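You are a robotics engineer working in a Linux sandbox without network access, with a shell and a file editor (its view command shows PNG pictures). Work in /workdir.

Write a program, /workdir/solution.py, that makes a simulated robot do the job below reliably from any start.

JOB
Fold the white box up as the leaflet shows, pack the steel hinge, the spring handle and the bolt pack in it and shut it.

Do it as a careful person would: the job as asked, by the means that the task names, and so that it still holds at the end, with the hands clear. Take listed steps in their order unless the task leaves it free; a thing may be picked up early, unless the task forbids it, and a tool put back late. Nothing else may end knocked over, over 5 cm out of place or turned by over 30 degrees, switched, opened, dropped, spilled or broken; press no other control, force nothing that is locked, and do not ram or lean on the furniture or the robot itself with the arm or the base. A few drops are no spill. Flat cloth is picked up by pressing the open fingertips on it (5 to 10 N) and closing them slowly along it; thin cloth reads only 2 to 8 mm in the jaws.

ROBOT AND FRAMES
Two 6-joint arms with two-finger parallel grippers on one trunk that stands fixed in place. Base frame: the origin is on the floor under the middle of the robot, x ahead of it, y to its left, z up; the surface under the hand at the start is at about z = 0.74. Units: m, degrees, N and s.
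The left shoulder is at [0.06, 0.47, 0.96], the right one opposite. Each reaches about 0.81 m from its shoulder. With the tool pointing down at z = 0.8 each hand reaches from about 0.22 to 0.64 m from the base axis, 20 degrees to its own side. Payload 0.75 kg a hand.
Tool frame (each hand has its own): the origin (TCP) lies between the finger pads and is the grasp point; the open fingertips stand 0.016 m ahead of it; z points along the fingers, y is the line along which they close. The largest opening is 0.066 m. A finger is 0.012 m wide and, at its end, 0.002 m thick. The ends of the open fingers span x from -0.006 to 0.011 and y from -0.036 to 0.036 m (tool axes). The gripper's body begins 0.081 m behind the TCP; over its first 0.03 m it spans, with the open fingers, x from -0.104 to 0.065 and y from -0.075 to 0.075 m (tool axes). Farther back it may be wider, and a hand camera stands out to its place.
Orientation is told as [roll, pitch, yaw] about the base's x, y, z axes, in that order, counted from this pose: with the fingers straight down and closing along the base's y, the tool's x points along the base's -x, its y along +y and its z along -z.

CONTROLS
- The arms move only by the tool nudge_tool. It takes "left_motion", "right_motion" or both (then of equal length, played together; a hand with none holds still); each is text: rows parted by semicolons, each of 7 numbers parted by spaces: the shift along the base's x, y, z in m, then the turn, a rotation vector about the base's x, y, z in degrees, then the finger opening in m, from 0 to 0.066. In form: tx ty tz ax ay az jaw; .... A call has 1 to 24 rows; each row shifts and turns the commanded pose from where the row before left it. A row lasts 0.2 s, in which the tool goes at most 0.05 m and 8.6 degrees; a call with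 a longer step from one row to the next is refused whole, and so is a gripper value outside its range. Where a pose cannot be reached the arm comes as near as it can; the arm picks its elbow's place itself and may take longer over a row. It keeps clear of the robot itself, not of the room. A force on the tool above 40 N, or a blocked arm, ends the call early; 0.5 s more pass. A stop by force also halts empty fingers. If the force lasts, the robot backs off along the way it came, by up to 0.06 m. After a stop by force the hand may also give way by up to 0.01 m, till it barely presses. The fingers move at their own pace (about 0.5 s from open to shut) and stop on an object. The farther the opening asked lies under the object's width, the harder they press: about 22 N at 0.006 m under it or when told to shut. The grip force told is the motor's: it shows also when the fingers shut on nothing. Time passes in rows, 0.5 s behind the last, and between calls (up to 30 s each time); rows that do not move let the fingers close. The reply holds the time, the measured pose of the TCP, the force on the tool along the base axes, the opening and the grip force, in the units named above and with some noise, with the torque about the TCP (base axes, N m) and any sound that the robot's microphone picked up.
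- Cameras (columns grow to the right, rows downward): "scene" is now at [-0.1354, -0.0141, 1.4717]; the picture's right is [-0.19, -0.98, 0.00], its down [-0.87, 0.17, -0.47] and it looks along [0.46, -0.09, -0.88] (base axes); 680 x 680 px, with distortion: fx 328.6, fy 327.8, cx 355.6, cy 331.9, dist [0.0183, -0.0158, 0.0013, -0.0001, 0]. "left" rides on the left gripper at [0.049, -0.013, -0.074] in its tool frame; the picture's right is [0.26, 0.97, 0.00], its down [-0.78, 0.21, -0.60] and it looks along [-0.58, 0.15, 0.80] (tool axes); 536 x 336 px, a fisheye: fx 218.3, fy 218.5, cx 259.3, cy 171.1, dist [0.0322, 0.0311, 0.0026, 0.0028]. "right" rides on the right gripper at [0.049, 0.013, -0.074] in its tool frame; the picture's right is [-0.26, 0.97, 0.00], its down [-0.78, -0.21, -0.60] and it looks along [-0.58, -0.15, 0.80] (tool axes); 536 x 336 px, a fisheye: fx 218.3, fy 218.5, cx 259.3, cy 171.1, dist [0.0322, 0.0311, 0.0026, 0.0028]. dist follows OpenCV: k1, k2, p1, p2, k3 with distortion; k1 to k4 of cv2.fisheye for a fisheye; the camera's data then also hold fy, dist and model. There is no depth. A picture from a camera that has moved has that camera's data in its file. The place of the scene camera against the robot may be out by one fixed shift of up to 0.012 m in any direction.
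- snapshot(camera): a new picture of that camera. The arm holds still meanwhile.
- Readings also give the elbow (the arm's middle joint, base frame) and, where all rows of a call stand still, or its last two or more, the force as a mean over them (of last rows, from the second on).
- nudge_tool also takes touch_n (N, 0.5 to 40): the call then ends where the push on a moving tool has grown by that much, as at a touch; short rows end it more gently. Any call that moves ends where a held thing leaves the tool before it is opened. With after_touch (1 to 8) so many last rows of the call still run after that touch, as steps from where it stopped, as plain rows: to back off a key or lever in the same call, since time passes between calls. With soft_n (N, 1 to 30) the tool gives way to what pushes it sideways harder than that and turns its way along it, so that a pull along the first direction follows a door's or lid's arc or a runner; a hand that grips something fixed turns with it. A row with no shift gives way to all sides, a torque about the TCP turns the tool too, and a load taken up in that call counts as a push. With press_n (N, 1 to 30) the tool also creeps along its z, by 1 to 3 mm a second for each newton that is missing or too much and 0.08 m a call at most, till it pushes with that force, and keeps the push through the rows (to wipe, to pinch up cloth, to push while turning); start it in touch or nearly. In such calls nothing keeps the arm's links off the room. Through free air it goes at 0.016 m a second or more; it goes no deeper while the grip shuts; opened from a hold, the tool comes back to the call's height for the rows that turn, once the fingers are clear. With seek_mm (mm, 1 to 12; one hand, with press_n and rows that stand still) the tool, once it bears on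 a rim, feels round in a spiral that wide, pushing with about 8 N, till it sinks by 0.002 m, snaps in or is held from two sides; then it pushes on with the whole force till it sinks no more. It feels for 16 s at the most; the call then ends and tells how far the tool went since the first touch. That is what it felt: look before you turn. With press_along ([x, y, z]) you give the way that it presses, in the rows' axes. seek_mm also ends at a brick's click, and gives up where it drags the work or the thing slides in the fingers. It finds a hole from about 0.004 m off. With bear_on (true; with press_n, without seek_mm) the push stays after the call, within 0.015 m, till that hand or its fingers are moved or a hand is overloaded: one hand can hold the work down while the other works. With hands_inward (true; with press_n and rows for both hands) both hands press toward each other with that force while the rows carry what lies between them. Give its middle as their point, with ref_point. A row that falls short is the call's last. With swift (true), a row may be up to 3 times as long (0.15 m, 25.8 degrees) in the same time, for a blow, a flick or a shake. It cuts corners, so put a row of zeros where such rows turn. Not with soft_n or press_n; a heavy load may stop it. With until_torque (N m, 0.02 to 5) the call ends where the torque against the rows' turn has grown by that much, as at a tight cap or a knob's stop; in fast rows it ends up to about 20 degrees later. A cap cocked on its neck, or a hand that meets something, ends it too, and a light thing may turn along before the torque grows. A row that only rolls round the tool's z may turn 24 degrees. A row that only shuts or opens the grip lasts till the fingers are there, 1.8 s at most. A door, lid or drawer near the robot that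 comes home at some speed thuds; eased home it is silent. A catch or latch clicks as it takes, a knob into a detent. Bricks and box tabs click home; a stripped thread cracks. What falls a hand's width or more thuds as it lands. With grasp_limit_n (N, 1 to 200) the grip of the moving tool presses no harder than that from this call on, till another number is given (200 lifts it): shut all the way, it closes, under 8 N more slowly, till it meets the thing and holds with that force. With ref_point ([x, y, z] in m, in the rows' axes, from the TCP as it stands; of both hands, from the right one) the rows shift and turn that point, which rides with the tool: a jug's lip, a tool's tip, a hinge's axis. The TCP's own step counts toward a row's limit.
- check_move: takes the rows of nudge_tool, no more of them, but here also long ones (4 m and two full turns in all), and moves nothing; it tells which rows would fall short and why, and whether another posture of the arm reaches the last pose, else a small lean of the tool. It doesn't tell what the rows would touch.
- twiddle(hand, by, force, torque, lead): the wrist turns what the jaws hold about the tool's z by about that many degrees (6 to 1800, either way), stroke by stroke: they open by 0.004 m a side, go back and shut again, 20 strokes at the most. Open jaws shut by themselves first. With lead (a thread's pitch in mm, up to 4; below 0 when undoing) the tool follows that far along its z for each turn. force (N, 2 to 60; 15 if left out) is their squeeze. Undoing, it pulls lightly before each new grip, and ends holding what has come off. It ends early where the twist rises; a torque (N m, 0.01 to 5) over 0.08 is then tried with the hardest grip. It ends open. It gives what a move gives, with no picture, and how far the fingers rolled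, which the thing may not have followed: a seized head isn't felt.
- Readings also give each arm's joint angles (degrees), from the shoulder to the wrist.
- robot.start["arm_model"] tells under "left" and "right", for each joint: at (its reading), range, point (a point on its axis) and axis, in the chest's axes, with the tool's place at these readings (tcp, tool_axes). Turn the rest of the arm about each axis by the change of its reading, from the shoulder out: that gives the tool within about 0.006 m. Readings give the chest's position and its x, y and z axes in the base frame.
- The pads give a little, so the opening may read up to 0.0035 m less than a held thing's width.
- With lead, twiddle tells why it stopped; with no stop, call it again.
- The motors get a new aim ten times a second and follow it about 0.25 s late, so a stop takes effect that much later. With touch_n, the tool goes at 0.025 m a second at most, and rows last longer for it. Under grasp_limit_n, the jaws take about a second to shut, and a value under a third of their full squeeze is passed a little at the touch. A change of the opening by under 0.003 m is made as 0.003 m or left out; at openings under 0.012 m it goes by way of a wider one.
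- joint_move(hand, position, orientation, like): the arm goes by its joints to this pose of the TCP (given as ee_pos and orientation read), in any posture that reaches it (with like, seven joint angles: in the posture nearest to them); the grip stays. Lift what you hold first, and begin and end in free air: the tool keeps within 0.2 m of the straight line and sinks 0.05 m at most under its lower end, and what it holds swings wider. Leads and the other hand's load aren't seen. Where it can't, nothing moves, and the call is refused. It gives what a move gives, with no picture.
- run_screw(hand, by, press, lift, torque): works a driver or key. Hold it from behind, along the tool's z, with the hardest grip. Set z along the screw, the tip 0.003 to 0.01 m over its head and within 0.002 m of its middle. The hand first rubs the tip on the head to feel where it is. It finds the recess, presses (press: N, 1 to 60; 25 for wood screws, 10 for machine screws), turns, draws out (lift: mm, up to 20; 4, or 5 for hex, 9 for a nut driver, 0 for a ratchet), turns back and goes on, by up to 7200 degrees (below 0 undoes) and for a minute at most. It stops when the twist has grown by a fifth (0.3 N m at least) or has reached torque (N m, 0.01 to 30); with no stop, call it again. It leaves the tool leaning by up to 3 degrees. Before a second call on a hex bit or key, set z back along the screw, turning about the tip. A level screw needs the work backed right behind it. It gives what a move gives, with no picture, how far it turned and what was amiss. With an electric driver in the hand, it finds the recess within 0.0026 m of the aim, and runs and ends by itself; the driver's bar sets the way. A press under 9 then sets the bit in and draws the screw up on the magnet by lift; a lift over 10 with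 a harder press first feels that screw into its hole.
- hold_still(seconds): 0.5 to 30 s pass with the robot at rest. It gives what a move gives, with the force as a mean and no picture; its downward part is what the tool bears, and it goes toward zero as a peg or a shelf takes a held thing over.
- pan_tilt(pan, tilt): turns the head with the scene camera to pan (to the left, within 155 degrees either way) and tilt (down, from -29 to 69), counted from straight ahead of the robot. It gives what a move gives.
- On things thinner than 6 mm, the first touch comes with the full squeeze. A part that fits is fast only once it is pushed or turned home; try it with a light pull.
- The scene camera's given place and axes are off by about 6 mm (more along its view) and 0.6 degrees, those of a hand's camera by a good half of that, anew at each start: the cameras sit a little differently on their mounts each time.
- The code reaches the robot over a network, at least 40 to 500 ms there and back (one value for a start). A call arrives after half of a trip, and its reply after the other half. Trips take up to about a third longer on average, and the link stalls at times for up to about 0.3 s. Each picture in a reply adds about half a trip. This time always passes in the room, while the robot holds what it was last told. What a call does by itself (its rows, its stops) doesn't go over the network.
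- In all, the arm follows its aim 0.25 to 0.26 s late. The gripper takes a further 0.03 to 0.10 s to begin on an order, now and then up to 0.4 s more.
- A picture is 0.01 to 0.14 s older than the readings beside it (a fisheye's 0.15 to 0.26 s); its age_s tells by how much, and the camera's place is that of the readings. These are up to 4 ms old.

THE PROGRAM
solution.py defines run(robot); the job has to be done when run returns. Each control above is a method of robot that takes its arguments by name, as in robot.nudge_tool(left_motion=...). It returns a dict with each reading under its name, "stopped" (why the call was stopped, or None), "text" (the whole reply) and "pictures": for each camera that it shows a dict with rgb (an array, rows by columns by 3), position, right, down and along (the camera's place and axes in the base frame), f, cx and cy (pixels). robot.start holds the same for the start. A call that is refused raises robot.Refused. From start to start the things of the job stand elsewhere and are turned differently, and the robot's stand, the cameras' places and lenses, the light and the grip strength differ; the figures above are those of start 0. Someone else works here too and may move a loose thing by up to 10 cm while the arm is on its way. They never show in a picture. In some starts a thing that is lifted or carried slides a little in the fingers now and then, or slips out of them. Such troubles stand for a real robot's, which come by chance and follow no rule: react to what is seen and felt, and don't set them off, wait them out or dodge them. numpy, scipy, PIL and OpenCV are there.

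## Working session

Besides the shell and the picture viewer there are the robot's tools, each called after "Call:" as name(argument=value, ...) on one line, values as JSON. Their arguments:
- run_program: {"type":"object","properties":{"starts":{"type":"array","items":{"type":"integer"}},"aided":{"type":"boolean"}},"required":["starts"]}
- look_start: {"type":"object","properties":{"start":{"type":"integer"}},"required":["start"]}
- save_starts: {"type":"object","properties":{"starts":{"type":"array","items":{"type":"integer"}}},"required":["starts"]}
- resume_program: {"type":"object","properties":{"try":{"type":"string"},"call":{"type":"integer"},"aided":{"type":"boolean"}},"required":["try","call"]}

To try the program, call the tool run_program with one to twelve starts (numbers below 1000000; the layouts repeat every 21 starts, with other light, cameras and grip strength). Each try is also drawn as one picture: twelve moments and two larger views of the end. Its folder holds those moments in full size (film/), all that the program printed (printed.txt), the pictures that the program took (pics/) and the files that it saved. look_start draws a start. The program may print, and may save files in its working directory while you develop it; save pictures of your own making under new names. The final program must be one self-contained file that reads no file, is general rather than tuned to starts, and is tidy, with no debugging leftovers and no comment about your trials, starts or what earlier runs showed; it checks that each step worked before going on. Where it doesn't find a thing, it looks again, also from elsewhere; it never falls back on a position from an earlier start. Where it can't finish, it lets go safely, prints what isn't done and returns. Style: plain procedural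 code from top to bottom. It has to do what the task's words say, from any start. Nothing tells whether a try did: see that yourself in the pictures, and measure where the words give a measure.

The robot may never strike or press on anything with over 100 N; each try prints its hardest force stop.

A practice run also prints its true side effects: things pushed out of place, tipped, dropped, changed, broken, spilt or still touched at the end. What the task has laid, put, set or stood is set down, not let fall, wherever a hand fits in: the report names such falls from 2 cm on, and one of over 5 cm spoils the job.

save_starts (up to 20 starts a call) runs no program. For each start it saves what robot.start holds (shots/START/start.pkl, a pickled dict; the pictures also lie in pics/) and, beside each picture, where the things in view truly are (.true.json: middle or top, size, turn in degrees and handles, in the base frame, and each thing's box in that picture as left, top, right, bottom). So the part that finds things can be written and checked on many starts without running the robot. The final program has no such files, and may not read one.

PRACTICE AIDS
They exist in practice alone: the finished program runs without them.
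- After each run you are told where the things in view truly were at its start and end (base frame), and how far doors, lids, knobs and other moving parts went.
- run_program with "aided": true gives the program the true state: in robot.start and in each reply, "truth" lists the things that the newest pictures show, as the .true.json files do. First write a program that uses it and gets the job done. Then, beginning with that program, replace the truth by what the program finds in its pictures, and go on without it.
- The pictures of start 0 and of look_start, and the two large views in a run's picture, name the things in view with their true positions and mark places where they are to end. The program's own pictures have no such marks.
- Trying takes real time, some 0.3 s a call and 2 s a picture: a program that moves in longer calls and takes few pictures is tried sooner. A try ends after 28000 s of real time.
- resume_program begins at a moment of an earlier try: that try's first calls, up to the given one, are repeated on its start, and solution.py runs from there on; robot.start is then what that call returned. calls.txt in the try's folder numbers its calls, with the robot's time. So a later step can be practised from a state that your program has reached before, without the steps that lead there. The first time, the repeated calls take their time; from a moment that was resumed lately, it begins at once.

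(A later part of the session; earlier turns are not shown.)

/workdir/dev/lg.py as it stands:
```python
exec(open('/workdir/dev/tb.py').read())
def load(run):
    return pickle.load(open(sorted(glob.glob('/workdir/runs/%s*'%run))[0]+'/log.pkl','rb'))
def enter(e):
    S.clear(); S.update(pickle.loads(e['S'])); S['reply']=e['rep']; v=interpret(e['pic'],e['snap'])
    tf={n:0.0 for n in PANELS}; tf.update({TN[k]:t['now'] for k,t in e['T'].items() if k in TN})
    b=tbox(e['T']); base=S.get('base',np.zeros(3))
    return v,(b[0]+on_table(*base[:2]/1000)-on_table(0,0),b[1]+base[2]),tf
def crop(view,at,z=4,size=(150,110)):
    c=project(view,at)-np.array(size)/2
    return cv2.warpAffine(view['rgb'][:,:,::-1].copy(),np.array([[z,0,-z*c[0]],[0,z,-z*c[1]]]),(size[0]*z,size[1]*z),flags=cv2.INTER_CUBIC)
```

```bash
cd /workdir/dev; wc -l a_kin.py b_see.py c_job.py d_fold.py z_run.py dbg2.py mk2.py lg.py; cat a_kin.py
```

```text
  348 a_kin.py
  463 b_see.py
  284 c_job.py
  513 d_fold.py
   50 z_run.py
   80 dbg2.py
   13 mk2.py
   11 lg.py
 1762 total
"""Fold a flat roll-front mailer box with two arms, pack three parts in it and shut it.

Places on the box are in mm, in its own axes: x toward the front wall, y toward the near side, z up.
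Places on the table are in m, as (along, across): along its near edge and away from that edge.
A pose is (TCP, tool axes, finger opening).
"""
import re
from itertools import chain, product

import cv2
import numpy as np
from scipy.ndimage import map_coordinates
from scipy.optimize import least_squares
from scipy.spatial import cKDTree
from scipy.spatial.distance import cdist
from scipy.spatial.transform import Rotation

HANDS = ('left', 'right')
SHOULDER = {'left': np.array([0.06, 0.47, 0.96]), 'right': np.array([0.06, -0.47, 0.96])}
UPPER_ARM, FOREARM, WRIST, TIP = 0.306, 0.300, 0.200, 0.016
ELBOW_CRANK, SHOULDER_END = 11.31, 69.7
OPEN = 66
TABLE = 0.74
DECK_FRONT, DECK_TOP = 0.18, 0.833
FINGERS_DOWN = np.diag([-1.0, 1.0, -1.0])
DOWN = [0, 0, -1]
UP = np.array([0, 0, 1.0])

# Degrees by which the soft joints trail their command and rest beyond it.
FRICTION = np.array([0.07, 0.80, 0.45, 0.25, 0.30, 0.15])
SAG = {'left': np.array([0, 1.15, 0.8, 0, 0.05, 0]), 'right': np.array([0, 0.85, 0.25, 0, 0.1, 0])}

# The robot, its latest reply, and all that has been measured so far.
S = {}


# ---------------------------------------------------------------- geometry and kinematics

def cos(deg):
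    return np.cos(np.radians(deg))


def sin(deg):
    return np.sin(np.radians(deg))


def heading_of(v):
    return np.degrees(np.arctan2(v[1], v[0]))


def wrap(deg, period=360):
    return (deg + period / 2) % period - period / 2


def unit(v):
    return v / np.linalg.norm(v, axis=-1, keepdims=True)


def rot(axis, deg):
    x, y, z = axis
    cross = np.array([[0, -z, y], [z, 0, -x], [-y, x, 0]])
    return np.eye(3) + sin(deg) * cross + (1 - cos(deg)) * cross @ cross


def rx(deg):
    c, s = cos(deg), sin(deg)
    return np.array([[1, 0, 0], [0, c, -s], [0, s, c]])


def ry(deg):
    c, s = cos(deg), sin(deg)
    return np.array([[c, 0, s], [0, 1, 0], [-s, 0, c]])


def rz(deg):
    c, s = cos(deg), sin(deg)
    return np.array([[c, -s, 0], [s, c, 0], [0, 0, 1]])


def on_table(along, across, height=0.0):
    """Base coordinates of places on the table, which stands at 45 degrees to the robot."""
    return np.stack(np.broadcast_arrays((along + across) * cos(45), (along - across) * cos(45), TABLE + height), -1)


def table_place(point):
    return (point[..., 0] + point[..., 1]) * cos(45), (point[..., 0] - point[..., 1]) * cos(45)


def links(hand, q):
    """Elbow, wrist, tool axes, and the axes of the four joints that gravity loads."""
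    side = 1 if hand == 'right' else -1
    waist = rz(side * q[0])
    elbow = SHOULDER[hand] + UPPER_ARM * waist @ ry(q[1] + ELBOW_CRANK)[:, 2]
    forearm = waist @ ry(q[1] + q[2] - 90) @ rx(side * q[3])
    flange = forearm @ ry(q[4]) @ rx(side * q[5])
    axes = np.array([waist[:, 1], waist[:, 1], side * forearm[:, 0], forearm[:, 1]])
    return elbow, elbow + FOREARM * forearm[:, 0], flange[:, ::-1] * [-1, 1, 1], axes


def forward(hand, q):
    _, wrist, axes, _ = links(hand, q)
    return wrist + WRIST * axes[:, 2], axes


def inverse(hand, tcp, axes):
    side = 1 if hand == 'right' else -1
    wrist = tcp - WRIST * axes[:, 2] - SHOULDER[hand]
    far = min(np.linalg.norm(wrist), UPPER_ARM + FOREARM - 1e-4)
    at_shoulder = np.degrees(np.arccos((UPPER_ARM ** 2 + far ** 2 - FOREARM ** 2) / (2 * UPPER_ARM * far)))
    at_elbow = np.degrees(np.arccos((UPPER_ARM ** 2 + FOREARM ** 2 - far ** 2) / (2 * UPPER_ARM * FOREARM)))
    upper = heading_of((wrist[2], np.hypot(*wrist[:2]))) - at_shoulder
    m = (rz(heading_of(wrist)) @ ry(upper + 90 - at_elbow)).T @ (axes[:, ::-1] * [1, 1, -1])
    return np.array([side * heading_of(wrist), upper - ELBOW_CRANK, 180 + ELBOW_CRANK - at_elbow,
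                     side * heading_of((-m[2, 0], m[1, 0])), np.degrees(np.arccos(np.clip(m[0, 0], -1, 1))),
                     side * heading_of((m[0, 2], m[0, 1]))])


def gravity(hand, q):
    """The torque (N m) of the arm's own weight on its second to fifth joints."""
    elbow, wrist, axes, joint_axes = links(hand, q)
    shoulder = SHOULDER[hand]
    grip = 8.8 * 0.08 * axes[:, 2]
    fore = grip + (8.8 + 7.8 / 2) * (wrist - elbow)
    upper = fore + (8.8 + 7.8 + 7.8 / 2) * (elbow - shoulder)
    levers = np.array([upper, fore, grip, grip])
    return levers[:, 0] * joint_axes[:, 1] - levers[:, 1] * joint_axes[:, 0]


def joint_error(errors, load):
    """True less read joint angles, from an arm's offsets and its give under that load."""
    return errors[:6] + np.r_[0, errors[6:10] * load, 0]


def reading(hand):
    axes = Rotation.from_euler('xyz', S['reply'][hand + '_orientation'], degrees=True).as_matrix() @ FINGERS_DOWN
    return np.array(S['reply'][hand + '_ee_pos'], float), axes


def opening(hand):
    return 1000 * S['reply'][hand + '_opening']


def true_joints(hand):
    q = inverse(hand, *reading(hand))
    return q + joint_error(S['errors'][hand], gravity(hand, q))


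def actual(hand):
    return forward(hand, true_joints(hand))


def ease(hand, pose):
    """How far (in mm, or their like in degrees) a pose lies inside what the arm does well."""
    q = inverse(hand, *pose[:2])
    far = np.linalg.norm(pose[0] - WRIST * pose[1][:, 2] - SHOULDER[hand])
    return min(1000 * (UPPER_ARM + FOREARM - far), 2 * (SHOULDER_END - 0.7 - q[1]), 120 - abs(q[3]), 2 * (q[4] - 12), 2 * (118 - q[4]),
               168 - abs(q[5]))


def balls(hand, q, jaw):
    """Middles and radii of balls that cover the gripper and the forearm."""
    elbow, wrist, axes, _ = links(hand, q)
    finger = ((1, 12, 4), (5, -5, 8), (9, -25, 12), (14, -45, 16), (18, -65, 20))
    parts = [(0, side * (jaw / 2 + out), z, radius) for side in (-1, 1) for out, z, radius in finger]
    parts += [(0, y, -97, 22) for y in (-55, -28, 0, 28, 55)]
    parts += [(49, 13 if hand == 'right' else -13, -74, 17), (30, 0, -90, 12), (-80, 0, -110, 30),
              (-50, 0, -130, 20), (0, 0, -130, 30), (0, 0, -165, 30), (0, 0, -200, 35)]
    parts = np.array(parts) / 1000
    middles = wrist + (parts[:, :3] + WRIST * UP) @ axes.T
    return np.r_[middles, np.linspace(wrist, elbow, 11)[1:]], np.r_[parts[:, 3], [0.035] * 10]


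# ---------------------------------------------------------------- poses

def tool_axes(toward, lean, closing):
    """Fingers that lean with their tips toward a heading and, before leaning, close along another."""
    return rot((sin(toward), -cos(toward), 0), lean) @ rz(closing - 90) @ FINGERS_DOWN


def tips_at(point, axes, jaw):
    return point - TIP * axes[:, 2], axes, jaw


def box_point(point):
    middle, heading = S['box']
    return middle + np.asarray(point, float) @ rz(heading).T / 1000


def in_box_axes(point):
    middle, heading = S['box']
    return (point - middle) @ rz(heading) * 1000


def at(x, y, z, lean, closing, jaw=0, finger=0):
    """The fingertips' middle, or the tip on one side of the tool's y, at a place on the box."""
    heading = S['box'][1]
    axes = tool_axes(heading + heading_of(lean), np.hypot(*lean), heading + closing)
    return tips_at(box_point((x, y, z)) - finger * jaw / 2000 * axes[:, 1], axes, jaw)


def pointing(point, along, closing, jaw=0):
    """The fingertips at a place on the box, pointing and closing along two directions in its axes."""
    return tips_at(box_point(point), rz(S['box'][1]) @ np.c_[np.cross(closing, along), closing, along], jaw)


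def shifted(pose, by):
    return (pose[0] + rz(S['box'][1]) @ by / 1000,) + pose[1:]


def swung(pose, point, axis, deg):
    """The pose swung about a line of the box."""
    pivot, turn = box_point(point), rot(rz(S['box'][1]) @ axis, deg)
    return pivot + turn @ (pose[0] - pivot), turn @ pose[1], pose[2]


def between(a, b, part):
    turn = Rotation.from_matrix(b[1] @ a[1].T).as_rotvec()
    return a[0] + (b[0] - a[0]) * part, Rotation.from_rotvec(turn * part).as_matrix() @ a[1], b[2]


def steps_between(a, b, step, turn):
    angle = np.degrees(Rotation.from_matrix(b[1] @ a[1].T).magnitude())
    return max(1, int(np.ceil(max(1000 * np.linalg.norm(b[0] - a[0]) / step, angle / turn) - 1e-6)))


# ---------------------------------------------------------------- motion

def command(hand, pose):
    """What to tell the arm so that it truly comes to the pose."""
    q = inverse(hand, *pose[:2])
    q = q - joint_error(S['errors'][hand], gravity(hand, q)) - SAG[hand] + FRICTION * S['way'][hand]
    q[1] = min(q[1], SHOULDER_END)
    return forward(hand, q) + (pose[2],)


def take_stock(hand):
    """Go on from where the arm is, as it does itself after a stop."""
    S['told'][hand] = reading(hand) + (S['aim'][hand][2],)
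    S['aim'][hand] = actual(hand) + (S['aim'][hand][2],)


def settle(hand):
    """In free air, command a pose outright, so that the rows again count from a known one."""
    tcp, axes = actual(hand)
    S['way'][hand] = np.zeros(6)
    S['aim'][hand] = tcp + 0.003 * UP, axes, S['aim'][hand][2]
    told = S['told'][hand] = command(hand, S['aim'][hand])
    angles = Rotation.from_matrix(told[1] @ FINGERS_DOWN).as_euler('xyz', degrees=True)
    S['reply'] = S['robot'].joint_move(hand=hand, position=told[0].tolist(), orientation=angles.tolist(),
                                       like=list(S['reply'][hand + '_joint angles']))


def plan_rows(paths, step, turn):
    """The commands, row by row, that lead the hands along their paths, each with its waypoint's number."""
    rows, before = [], {hand: S['told'][hand] for hand in paths}
    for k in range(max(map(len, paths.values()))):
        legs = {hand: (S['aim'][hand], path[min(k, len(path) - 1)]) for hand, path in paths.items()}
        count = max(steps_between(a, b, step, turn) for a, b in legs.values())
        for i in range(1, count + 1):
            after = {}
            for hand, (a, b) in legs.items():
                pose = between(a, b, i / count)
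                travel = inverse(hand, *pose[:2]) - inverse(hand, *S['aim'][hand][:2])
                S['way'][hand] = np.clip(S['way'][hand] + travel / 0.15, -1, 1)
                S['aim'][hand] = pose
                after[hand] = command(hand, pose)
            parts = max(steps_between(before[hand], after[hand], 49, 8.5) for hand in paths)
            rows += [(k, {hand: between(before[hand], after[hand], j / parts) for hand in paths})
                     for j in range(1, parts + 1)]
            before = after
    return rows


def row_text(hand, pose):
    tcp, axes, _ = S['told'][hand]
    S['told'][hand] = pose
    turn = Rotation.from_matrix(pose[1] @ axes.T).as_rotvec(degrees=True)
    return ' '.join('%.6f' % v for v in (*(pose[0] - tcp), *turn, pose[2] / 1000))


def move(left=None, right=None, step=30, turn=7, rest=0, **options):
    """Lead one hand or both to a pose, or through a list of poses, by step mm and turn degrees a row."""
    paths = {hand: path if isinstance(path, list) else [path] for hand, path in zip(HANDS, (left, right)) if path}
    rows = plan_rows(paths, step, turn)
    rows += rows[-1:] * rest
    for first in range(0, len(rows), 24):
        batch = rows[first:first + 24]
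        motions = {hand + '_motion': '; '.join(row_text(hand, row[hand]) for _, row in batch) for hand in paths}
        reply = S['reply'] = S['robot'].nudge_tool(**motions, **options)
        S['heard'] += re.findall(r'heard: (.*)', reply['text'])
        if not reply['stopped'] and 'out of reach' not in reply['text']:
            continue
        for hand in paths:
            take_stock(hand)
        slip = re.search(r'stopped in row (\d+)[^\n]*left the tool', reply['text'])
        if not slip:
            raise RuntimeError(reply['stopped'] or 'a pose was out of reach')
        done = batch[min(int(slip.group(1)), len(batch)) - 1][0]
        remaining = {hand: path[min(done, len(path) - 1):] for hand, path in paths.items()}
        return move(**remaining, step=step, turn=turn, rest=rest, **options)


def go(**goals):
    """Travel evenly in the joints, and no lower than the line between both ends."""
    paths = {}
    for hand, goal in goals.items():
        start = S['aim'][hand]
        q0, q1 = inverse(hand, *start[:2]), inverse(hand, *goal[:2])
        paths[hand] = []
        for part in np.linspace(0, 1, int(np.abs(q1 - q0).max() / 15) + 2)[1:-1]:
            tcp, axes = forward(hand, q0 + (q1 - q0) * part)
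            tcp[2] = max(tcp[2], start[0][2] + (goal[0][2] - start[0][2]) * part)
            paths[hand].append((tcp, axes, goal[2]))
        paths[hand].append(goal)
    move(**paths, step=40, turn=8)


def move_hand(hand, path, **options):
    move(**{hand: path}, **options)


def set_jaw(hand, jaw):
    move_hand(hand, S['aim'][hand][:2] + (jaw,), rest=3 if jaw == 0 else 2)


def servo(hand, path, most):
    """Follow a path against a load, making up for the arm's give by at most so many mm."""
    extra = np.zeros(3)
    for pose in path:
        move_hand(hand, (pose[0] + extra,) + pose[1:], step=6)
        extra = np.clip(extra + 0.7 * (pose[0] - actual(hand)[0]), -most / 1000, most / 1000)


def wait(seconds):
    S['reply'] = S['robot'].hold_still(seconds=seconds)


def hold_down(hand, pose, force):
    """From above, press the fingertips on the card at the pose and keep up the push."""
    move_hand(hand, [shifted(pose, 20 * UP), pose], step=12)
    move_hand(hand, pose, rest=3, press_n=force, press_along=DOWN, bear_on=True)


def lift_off(hand, by):
    move_hand(hand, shifted(S['aim'][hand], by), step=15)
    settle(hand)
```

```bash
cd /workdir/dev; cat b_see.py
```

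```text
# ---------------------------------------------------------------- the box's shape

def strip(x0, y0, x1, y1):
    return [(x0, -y0), (x1, -y1), (x1, y1), (x0, y0)]


def list_panels():
    """For each panel: what it hangs on, a point of that crease, the way out from it, its outline when flat."""
    tab = [(191.5, 31), (194.5, 33), (194.5, 62), (191.5, 64), (191.5, 82), (141.5, 82)]
    panels = {
        'base': (None, (0, 0), (1, 0), strip(-81.5, 86.5, 81.5, 86.5)),
        'front wall': ('base', (81.5, 0), (1, 0), strip(81.5, 86.5, 134.5, 86.5)),
        'wall top': ('front wall', (134.5, 0), (1, 0), strip(134.5, 84.5, 141.5, 84.5)),
        'inner wall': ('wall top', (141.5, 0), (1, 0), [(x, -y) for x, y in tab[::-1]] + tab),
        'back wall': ('base', (-81.5, 0), (-1, 0), strip(-81.5, 86.5, -134.5, 86.5)),
        'lid': ('back wall', (-134.5, 0), (-1, 0), strip(-134.5, 82.5, -287.5, 82.5)),
        'flap': ('lid', (-287.5, 0), (-1, 0), strip(-287.5, 80, -331.5, 68))}
    ear = np.array([(78.3, 89.5), (136.8, 89.5), (136.8, 128), (118, 138), (78.3, 138)])
    wall = np.array([(78.3, 86.5), (78.3, 139.5), (-78.3, 139.5), (-78.3, 86.5)])
    wing = np.array([(-140, 82.5), (-146, 100), (-165, 116), (-190, 127), (-264, 127), (-283, 82.5)])
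    for side, sy in SIDES.items():
        panels[side + ' side'] = ('base', (0, 86.5 * sy), (0, sy), wall * (1, sy))
        panels[side + ' wing'] = ('lid', (0, 82.5 * sy), (0, sy), wing * (1, sy))
        for end, sx in ENDS.items():
            panels[f'{side} {end} ear'] = (side + ' side', (78.3 * sx, 0), (sx, 0), ear * (sx, sy))
    return panels


def draw_blank():
    """The flat blank in half millimetres, each panel by its number from 1 on."""
    sheet = np.zeros((600, 1120), np.uint8)
    for number, outline in OUTLINES:
        cv2.fillPoly(sheet, [np.round((outline + SHEET_ORIGIN) * 2).astype(np.int32)], number + 1)
    for slot in SLOTS:
        cv2.fillPoly(sheet, [np.round((slot + SHEET_ORIGIN) * 2).astype(np.int32)], 0)
    return sheet


def panel_at(points):
    column, row = np.moveaxis(np.clip((points[..., :2] + SHEET_ORIGIN) * 2 + 0.5, 0, (1119, 599)).astype(int), -1, 0)
    return SHEET[row, column].astype(int) - 1


def sample_edges():
    """Points along all edges: their panel, place on the flat blank, way out, and whether the edge is a cut."""
    samples = []
    for number, outline in OUTLINES + [(0, slot) for slot in SLOTS]:
        for a, b in zip(outline, np.roll(outline, -1, 0)):
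            length = np.linalg.norm(b - a)
            out = np.array([b[1] - a[1], a[0] - b[0]]) / length
            for part in (np.arange(length // 7) + 0.5) / max(length // 7, 1):
                point = a + (b - a) * part
                way = out if panel_at(point - 1.2 * out) == number else -out
                samples.append((number, (*point, 1.5), (*way, 0), panel_at(point + 1.2 * way) < 0))
    return [np.array(column) for column in zip(*samples)]


SIDES = {'near': 1, 'far': -1}
ENDS = {'front': 1, 'back': -1}
PANELS = list_panels()
NUMBER = {name: number for number, name in enumerate(PANELS)}
OUTLINES = [(NUMBER[name], np.array(panel[3], float)) for name, panel in PANELS.items()]
SLOTS = [np.array([(72.3, 29.5), (76.8, 29.5), (76.8, 65.5), (72.3, 65.5)]) * (1, sy) for sy in (1, -1)]
SHEET_ORIGIN = np.array([350, 150])
SHEET = draw_blank()
EDGE_PANEL, EDGE_POINT, EDGE_OUT, EDGE_CUT = sample_edges()


def panel_frames(frame, folds):
    """Turn and shift that take each panel from the flat blank (mm) to the base frame (mm)."""
    turns, shifts = [frame[1]], [1000 * frame[0]]
    for name, (parent, crease, out, _) in list(PANELS.items())[1:]:
        fold, crease = rot((out[1], -out[0], 0), folds[name]), np.array([*crease, 1.5])
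        turns.append(turns[NUMBER[parent]] @ fold)
        shifts.append(shifts[NUMBER[parent]] + turns[NUMBER[parent]] @ (crease - fold @ crease))
    return np.array(turns), np.array(shifts)


def placed(frames, panel, flat):
    return (np.einsum('...ij,...j->...i', frames[0][panel], flat) + frames[1][panel]) / 1000


def first_hit(frames, eye, points):
    """How far beyond each point (mm; negative before it) the line of sight first meets the card."""
    turns, shifts = frames
    start = np.einsum('kji,kj->ki', turns, 1000 * eye - shifts)[:, None]
    rays = 1000 * (points - eye) @ turns
    part = (1.5 - start[..., 2]) / (rays[..., 2] + 1e-9)
    hit = (panel_at(start + part[..., None] * rays) == np.arange(len(turns))[:, None]) & (part > 0)
    return (np.where(hit, part, np.inf).min(0) - 1) * np.linalg.norm(rays[0], axis=1)


def hanging_on(names):
    """The numbers of these panels and of all that hang on them."""
    names = set(names)
    for name, panel in PANELS.items():
        if panel[0] in names:
            names.add(name)
    return [NUMBER[name] for name in names]


def level_frame(box):
    return box[0], rz(box[1])


# ---------------------------------------------------------------- pictures

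def corrected(axes, eye, errors):
    return Rotation.from_rotvec(errors[:3], degrees=True).as_matrix() @ axes, eye + errors[3:] / 1000


def camera_place(view, errors):
    """A camera's axes (as rows) and place, given the errors of its arm and its mount."""
    camera = view['camera']
    if camera == 'scene':
        return corrected(*S['mount'][camera], errors)
    tcp, tool = forward(camera, view['joints'] + joint_error(errors, view['load']))
    axes, eye = corrected(*S['mount'][camera], errors[10:])
    return axes @ tool.T, tcp + tool @ eye


def project(view, points, place=None):
    axes, eye = place or view['place']
    x, y, z = np.moveaxis((points - eye) @ axes.T, -1, 0)
    k = view['dist']
    if view['model'] == 'fisheye':
        off_axis = np.hypot(x, y) + 1e-9
        angle = np.arctan2(off_axis, z)
        scale = angle * np.polyval([k[3], k[2], k[1], k[0], 1], angle ** 2) / off_axis
        u, v = x * scale, y * scale
    else:
        x, y = x / z, y / z
        r2 = np.minimum(x * x + y * y, 3)
        scale = np.polyval([k[4], k[1], k[0], 1], r2)
        u = x * scale + 2 * k[2] * x * y + k[3] * (r2 + 2 * x * x)
        v = y * scale + 2 * k[3] * x * y + k[2] * (r2 + 2 * y * y)
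    return np.stack([u * view['f'] + view['cx'], v * view['fy'] + view['cy']], -1)


def sample(image, pixels):
    return map_coordinates(image, [pixels[..., 1], pixels[..., 0]], order=1, output=np.float32)


def robot_mask(view):
    """The pixels of the scene camera that the arms or the robot's deck may cover."""
    mask = np.zeros(view['rgb'].shape[:2], np.uint8)
    for hand in HANDS:
        middles, radii = balls(hand, true_joints(hand), opening(hand))
        sizes = view['f'] * (radii + 0.008) / ((middles - view['place'][1]) @ view['place'][0][2])
        for pixel, size in zip(project(view, middles), sizes):
            cv2.circle(mask, tuple(int(v) for v in pixel), int(size + 1), 1, -1)
    deck = [(DECK_FRONT + 0.008, y, DECK_TOP) for y in np.linspace(-0.7, 0.5, 9)] + [(0, 0.5, DECK_TOP), (0, -0.7, DECK_TOP)]
    return cv2.fillPoly(mask, [project(view, np.array(deck)).astype(np.int32)], 1) > 0


def finger_mask(view):
    """The pixels of a hand's camera that show the robot or lie outside its lens's circle."""
    rows, columns = np.indices(view['dark'].shape)
    _, blobs = cv2.connectedComponents(cv2.morphologyEx(view['dark'].astype(np.uint8), cv2.MORPH_OPEN, disc(5)))
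    rim = np.hypot(columns - view['cx'], rows - view['cy']) > 245
    joined = np.isin(blobs, np.r_[blobs[rim], blobs[0], blobs[-1]]) & (blobs > 0)
    return rim | (cv2.dilate(joined.astype(np.uint8), disc(7)) > 0)


def wood_colour(view, colour):
    """The table's colour in this camera, from the brownest part of where the table is."""
    pixels = project(view, on_table(*np.mgrid[0:0.6:0.006, 0.23:0.6:0.006]))
    seen = np.stack([sample(colour[..., k], pixels).ravel() for k in range(3)], -1)
    seen = seen[seen[:, 0] > 0.4 * np.percentile(seen[:, 0], 90)]
    tint = np.log(seen[:, 2] / seen[:, 0])
    return np.median(seen[np.abs(tint - np.percentile(tint, 20)) < 0.12], 0)


def interpret(picture, camera):
    """The picture with its camera's place and with maps of what its pixels show."""
    view = dict(picture, camera=camera, rgb=np.asarray(picture['rgb']))
    if camera != 'scene':
        view['joints'] = inverse(camera, *reading(camera))
        view['load'] = gravity(camera, view['joints'])
    view['place'] = camera_place(view, S['errors'][camera])
    colour = cv2.GaussianBlur(view['rgb'].astype(np.float32), (0, 0), 0.8) + 4
    if camera not in S['wood']:
        S['wood'][camera] = wood_colour(view, colour)
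    red, green, blue = np.moveaxis(np.log(colour / S['wood'][camera]), -1, 0)
    view['tint'] = blue - red
    view['blue'] = cv2.GaussianBlur(view['rgb'][..., 2].astype(np.float32), (0, 0), 0.5) + 4
    view['card'] = (view['tint'] > 0.2) & (blue > (-0.1 if camera == 'scene' else 0.4))
    view['yellow'] = (view['tint'] < -0.5) & (green > -0.4)
    view['wood'] = (np.abs(view['tint']) < 0.2) & (red > -0.7)
    view['dark'] = (red < -0.35) & (view['tint'] > 0.12) | (red < -0.9)
    view['clear'] = ~(robot_mask(view) if camera == 'scene' else finger_mask(view))
    return view


def take(camera):
    return interpret(S['robot'].snapshot(camera=camera)['pictures'][camera], camera)


def strongest_fall(image, pixels, normals, window, allowed):
    """Along each normal, the allowed place where the image falls most, and whether it is a distinct one."""
    offsets = np.arange(-window - 0.5, window + 0.6, 0.5)
    line = pixels[:, None] + offsets[:, None] * normals[:, None]
    inside, outside = sample(image, line - normals[:, None]), sample(image, line + normals[:, None])
    fall = inside - outside
    peak = (fall[:, 1:-1] >= fall[:, :-2]) & (fall[:, 1:-1] > fall[:, 2:]) & (fall > 0.07 * (inside + outside))[:, 1:-1]
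    peak &= allowed(line - 2 * normals[:, None], line + 2 * normals[:, None])[:, 1:-1]
    best = 1 + (peak * fall[:, 1:-1] * (2 - np.abs(offsets[1:-1]) / window)).argmax(1)
    before, top, after = (fall[np.arange(len(best)), best + k] for k in (-1, 0, 1))
    fine = 0.25 * (before - after) / np.minimum(before - 2 * top + after, -1e-6)
    return pixels + (offsets[best] + fine)[:, None] * normals, peak.any(1)


def level_plane(middle, reach, cell, height):
    offsets = np.arange(-reach, reach + 1, cell) / 1000
    return np.stack(np.broadcast_arrays(middle[0] + offsets, middle[1] + offsets[:, None], TABLE + height / 1000), -1)


def disc(size):
    return cv2.getStructuringElement(cv2.MORPH_ELLIPSE, (int(size) | 1,) * 2)


def best_match(plane, marks, cell, shapes):
    """Where in the plane and at which heading a shape best covers the marks, and how well (1 at the most)."""
    best = (-np.inf,)
    for heading, polygons in shapes:
        half = int((max(np.abs(polygon).max() for polygon in polygons) + 14) / cell)
        fine = np.zeros((6 * half + 3,) * 2, np.uint8)
        for polygon in polygons:
            cv2.fillPoly(fine, [np.round(8 * (3 * (polygon / cell + half) + 1)).astype(np.int32)], 1, shift=3)
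        body = cv2.resize(fine.astype(np.float32), (2 * half + 1,) * 2, interpolation=cv2.INTER_AREA)
        rim = cv2.dilate(body, disc(24 / cell)) - body
        pattern = 0.6 * body / body.sum() - 0.4 * rim / rim.sum()
        scores = cv2.matchTemplate(np.pad(marks.astype(np.float32), half), pattern, cv2.TM_CCORR)
        _, score, _, (i, j) = cv2.minMaxLoc(scores)
        best = max(best, (score, plane[j, i, 0], plane[j, i, 1], heading))
    return (np.array([best[1], best[2], TABLE]), best[3]), best[0]


def shadow(eye, points, middle, height):
    """Points as seen from the eye on a level plane, in mm from a place in that plane."""
    part = (eye[2] - TABLE - height / 1000) / np.maximum(eye[2] - points[:, 2:], 0.02)
    return 1000 * (eye + (points - eye) * part - middle)[:, :2]


# ---------------------------------------------------------------- finding the box

def seek_box(view, box, reach, turn):
    """The box's rough place within reach mm and turn degrees of a guess, and how well it fits there."""
    shapes = []
    for heading in box[1] + np.arange(-turn, turn + 1, 2.5):
        frames = panel_frames((box[0], rz(heading)), S['folds'])
        corners = [placed(frames, number, np.c_[outline, np.full(len(outline), 1.5)]) for number, outline in OUTLINES]
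        shapes.append((heading, [shadow(view['place'][1], points, box[0], 2) for points in corners]))
    plane = level_plane(box[0], reach + 340, 4, 2)
    marks = sample((2.0 * view['card'] - 1) * view['clear'], project(view, plane))
    along, across = table_place(plane)
    return best_match(plane, marks * (across < 0.64) * (along < S['end']), 4, shapes)[0]


def visible_edges(view, frames, panels):
    """The edge points of these panels that the view shows, and whether card lies behind them."""
    eye = view['place'][1]
    chosen = np.isin(EDGE_PANEL, panels)
    panel, flat, cut = EDGE_PANEL[chosen], EDGE_POINT[chosen], EDGE_CUT[chosen]
    out, face = np.einsum('nij,nj->ni', frames[0][panel], EDGE_OUT[chosen]), frames[0][panel][..., 2]
    middle = placed(frames, panel, flat)
    sight = middle - eye
    across = unit(np.cross(np.cross(out, face), sight))
    probe = across * np.sign((across * out).sum(1, keepdims=True)) * np.linalg.norm(sight, axis=1)[:, None] / view['f']
    flat = flat - 1.5 * UP * np.sign((sight * face).sum(1, keepdims=True))
    point = placed(frames, panel, flat)
    pixel = project(view, point)
    normal = unit(project(view, point + probe) - pixel)
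    hits = first_hit(frames, eye, np.concatenate([middle + k * probe for k in (0, -2.5, 1.2, 2.5)])).reshape(4, -1)
    backed = np.isfinite(hits[2:]).any(0)
    lined = cut & ((out * unit(sight)).sum(1) < -0.35)
    shown = (hits[0] > -7) & np.isfinite(hits[1]) & (lined | ~backed) & (sample(view['clear'], pixel) > 0.99)
    return panel[shown], flat[shown], pixel[shown], normal[shown], backed[shown]


def match_outline(view, frames, panels, window):
    """Points of the box's outline, each with the card's edge next to it in the picture; also how many were sought."""
    def card_ends(inner, outer):
        return (sample(view['card'], inner) > 0.5) & (sample(~view['card'] & view['clear'], outer) > 0.5)

    panel, flat, pixel, normal, backed = visible_edges(view, frames, panels)
    target, found = strongest_fall(view['blue'], pixel, normal, window, card_ends)
    found &= ~backed
    return (panel[found], flat[found], target[found], normal[found]), np.count_nonzero(~backed)


def misses(view, frames, matches, place=None):
    panel, flat, target, normal = matches
    return ((project(view, placed(frames, panel, flat), place) - target) * normal).sum(1)


def fit_box(view, box, panels, free=(), windows=(5, 3, 2), level=True):
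    """Draw the model onto the picture's edges. Gives the place, the folds, the edges that fit, and their share."""
    def state(x):
        tilt = Rotation.from_rotvec(x[3:6], degrees=True).as_matrix()
        folds = {**S['folds'], **{name: S['folds'][name] + change for name, change in zip(free, x[6:])}}
        return (box[0] + x[:3] / 1000, tilt @ rz(box[1])), folds

    doubt = np.array(([30, 30, 0.01, 0.01, 0.01, 10] if level else [30, 30, 30, 10, 10, 10]) + [20] * len(free))
    x = np.zeros(len(doubt))
    for window in windows:
        matches, sought = match_outline(view, panel_frames(*state(x)), panels, window)
        x = least_squares(lambda x: np.r_[misses(view, panel_frames(*state(x)), matches), x / doubt], x,
                          loss='cauchy', f_scale=window / 4, x_scale=doubt, max_nfev=15).x
    good = np.abs(misses(view, panel_frames(*state(x)), matches)) < 1
    found = np.r_[box[0][:2] + x[:2] / 1000, TABLE], box[1] + x[5]
    return found, state(x)[1], tuple(part[good] for part in matches), good.sum() / max(sought, 30)


def edge_evidence(view, folds, panels):
    """How much more speaks for than against these panels' edges lying where the folds put them.

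    Against other card, a cut edge shows as a line of its brown core.
    """
    _, _, pixel, normal, backed = visible_edges(view, panel_frames(level_frame(S['box']), folds), panels)
    across = pixel + np.array([-2, -1, 0, 0.7, 1.4, 2.7])[:, None, None] * normal
    tint, blue = sample(view['tint'], across), sample(view['blue'], across)
    card = sample(view['card'], across)
    line = card[5] * ((tint[0] + tint[5]) / 2 - tint[2:5].min(0)) / 0.08
    step = np.maximum((tint[1] - tint[4]) / 0.35, np.log(blue[1] / (blue[4] + 1e-3) + 1e-3) / 0.9)
    return (card[0] * np.where(backed, 3 * np.clip(line, 0, 1), 2 * np.clip(step, 0, 1)) - 1 - 0.4 * backed).sum()


def scan_folds(view, ranges, panels):
    """The angles, out of a range for each named fold, that best suit the edges of those panels."""
    grid = np.stack(np.meshgrid(*ranges.values()), -1).reshape(-1, len(ranges))
    scores = [edge_evidence(view, {**S['folds'], **dict(zip(ranges, angles))}, panels) for angles in grid]
    return dict(zip(ranges, grid[np.argmax(scores)].astype(float)))


# ---------------------------------------------------------------- calibration on the flat blank

# The outline of an open fingertip as the hand's camera sees it, in tool axes (mm).
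FINGERTIP = np.array([(11.5, 42.9, 0), (9.1, 33.3, 16), (-0.9, 33, 15.3), (-6.3, 34.4, 0)])

# How far off these are apt to be: joints (degrees), their give (degrees per N m), a camera's axes and place (mm).
ARM_DOUBT = np.array([1.5, 1.5, 1.5, 2.5, 2.5, 2.5, 0.1, 0.25, 2, 2, 0.35, 0.35, 0.35, 4, 4, 4])
SCENE_DOUBT = np.array([0.6, 0.6, 0.6, 8, 8, 8])


def finger_misses(hand, matches, errors):
    view, points, target, normal = matches
    return ((project(view, points, corrected(*S['mount'][hand], errors)) - target) * normal).sum(1)


def match_fingers(hand, views):
    """The open fingertips' outline, found where all of a hand's pictures are dark."""
    image = np.max([cv2.GaussianBlur(view['rgb'][..., 0].astype(np.float32), (0, 0), 0.6) for view in views], 0) + 4
    lines = [np.linspace(a, b, 8)[1:-1] for a, b in zip(FINGERTIP, FINGERTIP[1:])]
    lines = np.array([line * (1, side, 1) for side in (1, -1) for line in lines]) / 1000
    points, shift = lines.reshape(-1, 3), np.zeros(3)
    for window in (20, 12, 6, 3, 2):
        place = corrected(*S['mount'][hand], np.r_[0, 0, 0, shift])
        pixel = project(views[0], lines, place)
        normal = unit(pixel[:, -1] - pixel[:, 0])[:, ::-1] * (1, -1)
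        inward = pixel.reshape(2, -1, 2).mean(1).repeat(3, 0) - pixel.mean(1)
        normal = (normal * np.sign((normal * inward).sum(1, keepdims=True))).repeat(6, 0)
        target, found = strongest_fall(image, pixel.reshape(-1, 2), normal, window,
                                       lambda bright, dark: sample(image, bright) > 1.6 * sample(image, dark))
        matches = views[0], points[found], target[found], normal[found]
        shift = least_squares(lambda x: np.r_[finger_misses(hand, matches, np.r_[0, 0, 0, x]), x / 6], shift,
                              loss='cauchy', f_scale=window / 4).x
    return matches


def match_blank(view):
    """The flat blank's edges in a view whose camera may be well off its given place; None if they don't fit."""
    box = seek_box(view, S['box'], 50, 10)
    _, _, matches, share = fit_box(view, box, range(len(PANELS)), windows=(14, 8, 4, 2, 2), level=False)
    return matches if share > 0.45 and len(matches[0]) > 40 else None


def calibrate():
    """Fit the errors of arms and cameras, and the blank's place in each survey, to all the surveys' pictures."""
    surveys = S['surveys']
    fingers = {hand: match_fingers(hand, [view for _, seen in surveys for view, _ in seen if view['camera'] == hand])
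               for hand in HANDS}

    def state(x):
        places = [(box[0] + (dx / 1000, dy / 1000, 0), box[1] + turn)
                  for (box, _), (dx, dy, turn) in zip(surveys, x[38:].reshape(-1, 3))]
        return {'left': x[:16], 'right': x[16:32], 'scene': x[32:38]}, places

    def residuals(x):
        errors, places = state(x)
        parts = [x / doubt] + [finger_misses(hand, fingers[hand], errors[hand][10:]) for hand in HANDS]
        for (middle, heading), (_, seen) in zip(places, surveys):
            for view, (_, flat, target, normal) in seen:
                place = camera_place(view, errors[view['camera']])
                pixel = project(view, middle + flat @ rz(heading).T / 1000, place)
                parts.append(((pixel - target) * normal).sum(1) * (1.5 if view['camera'] == 'scene' else 0.4))
        return np.concatenate(parts)

    doubt = np.r_[ARM_DOUBT, ARM_DOUBT, SCENE_DOUBT, [40, 40, 5] * len(surveys)]
    x = least_squares(residuals, np.zeros(len(doubt)), loss='soft_l1', x_scale=doubt, max_nfev=25).x
    S['errors'], places = state(x)
    S['box'] = places[-1]


# ---------------------------------------------------------------- finding the table and the parts

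# For each part: its length and width, the height of its outline, and the width at which it is gripped (mm).
PARTS = {'spring handle': (100, 24, 22, 22), 'steel hinge': (70, 50, 7, 16), 'bolt pack': (55, 40, 20, 40)}
TABLE_THICKNESS = 0.025


def measure_table(view):
    """How far across the table's near edge lies, and how far along its end."""
    along, across = np.mgrid[0.2:0.85:0.002, 0.1:0.6:0.002]
    top = sample(view['wood'], project(view, on_table(along, across))) > 0.5
    side = sample(view['wood'], project(view, on_table(along, across, -TABLE_THICKNESS))) > 0.5
    top, side = (cv2.morphologyEx(wood.astype(np.uint8), cv2.MORPH_OPEN, np.ones((7, 7))) for wood in (top, side))
    if side[50:200].any(1).mean() < 0.5:
        raise RuntimeError('the table is not in sight')
    S['edge'] = np.percentile(across[0][side[50:200].argmax(1)][side[50:200].any(1)], 35)
    S['end'] = np.median(along[-1, 0] - 0.002 * top[::-1, 70:].argmax(0))


def part_corners(name, place):
    length, width, height, _ = PARTS[name]
    corners = [(x * length, y * width, z * height) for x in (-0.5, 0, 0.5) for y in (-0.5, 0.5) for z in (0, 1)]
    return place[0] + np.array(corners) @ rz(place[1]).T / 1000


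def part_marks(view, name, plane, cell, on_card):
    """From 1 where the plane looks like that part to -1 where it doesn't."""
    pixels = project(view, plane)
    if name == 'bolt pack':
        marks = cv2.morphologyEx(sample(view['yellow'], pixels), cv2.MORPH_CLOSE, disc(14 / cell))
    elif name == 'steel hinge':
        marks = cv2.morphologyEx(sample(view['dark'], pixels), cv2.MORPH_CLOSE, disc(8 / cell))
    else:
        marks = sample(~view['card'] & ~view['yellow'] if on_card else view['tint'] > 0.17, pixels)
        marks = cv2.morphologyEx(marks, cv2.MORPH_CLOSE, disc((14 if on_card else 5) / cell))
    marks -= cv2.morphologyEx(marks, cv2.MORPH_OPEN, disc((38 if name == 'spring handle' else 80) / cell))
    along, across = table_place(plane)
    return (2 * marks - 1) * sample(view['clear'], pixels) * (across > S['edge']) * (across < 0.66) * (along < S['end'])


def seek_part(view, name, near, reach, on_card=False):
    """A part's middle and the heading of its long axis within about reach mm of a place; None if it isn't there."""
    # On the wood only the top of the shiny handle stands out, for its flanks mirror the table.
    gleam = name == 'spring handle' and not on_card
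    height = PARTS[name][2] / 2
    found = near, 0.0
    for cell, headings in ((3, np.arange(0, 180, 9)), (1.2, np.arange(-9, 10, 1.5))):
        shapes = []
        for heading in found[1] + headings:
            outline = shadow(view['place'][1], part_corners(name, (found[0], heading)), found[0], height)
            if gleam:
                outline = np.array(strip(-48, 7, 48, 7)) @ rz(heading)[:2, :2].T
            shapes.append((heading, [cv2.convexHull(outline.astype(np.float32))[:, 0]]))
        plane = level_plane(found[0], reach + 70, cell, height)
        found, score = best_match(plane, part_marks(view, name, plane, cell, on_card), cell, shapes)
        reach = 10
    return found if score > 0.5 else None
```

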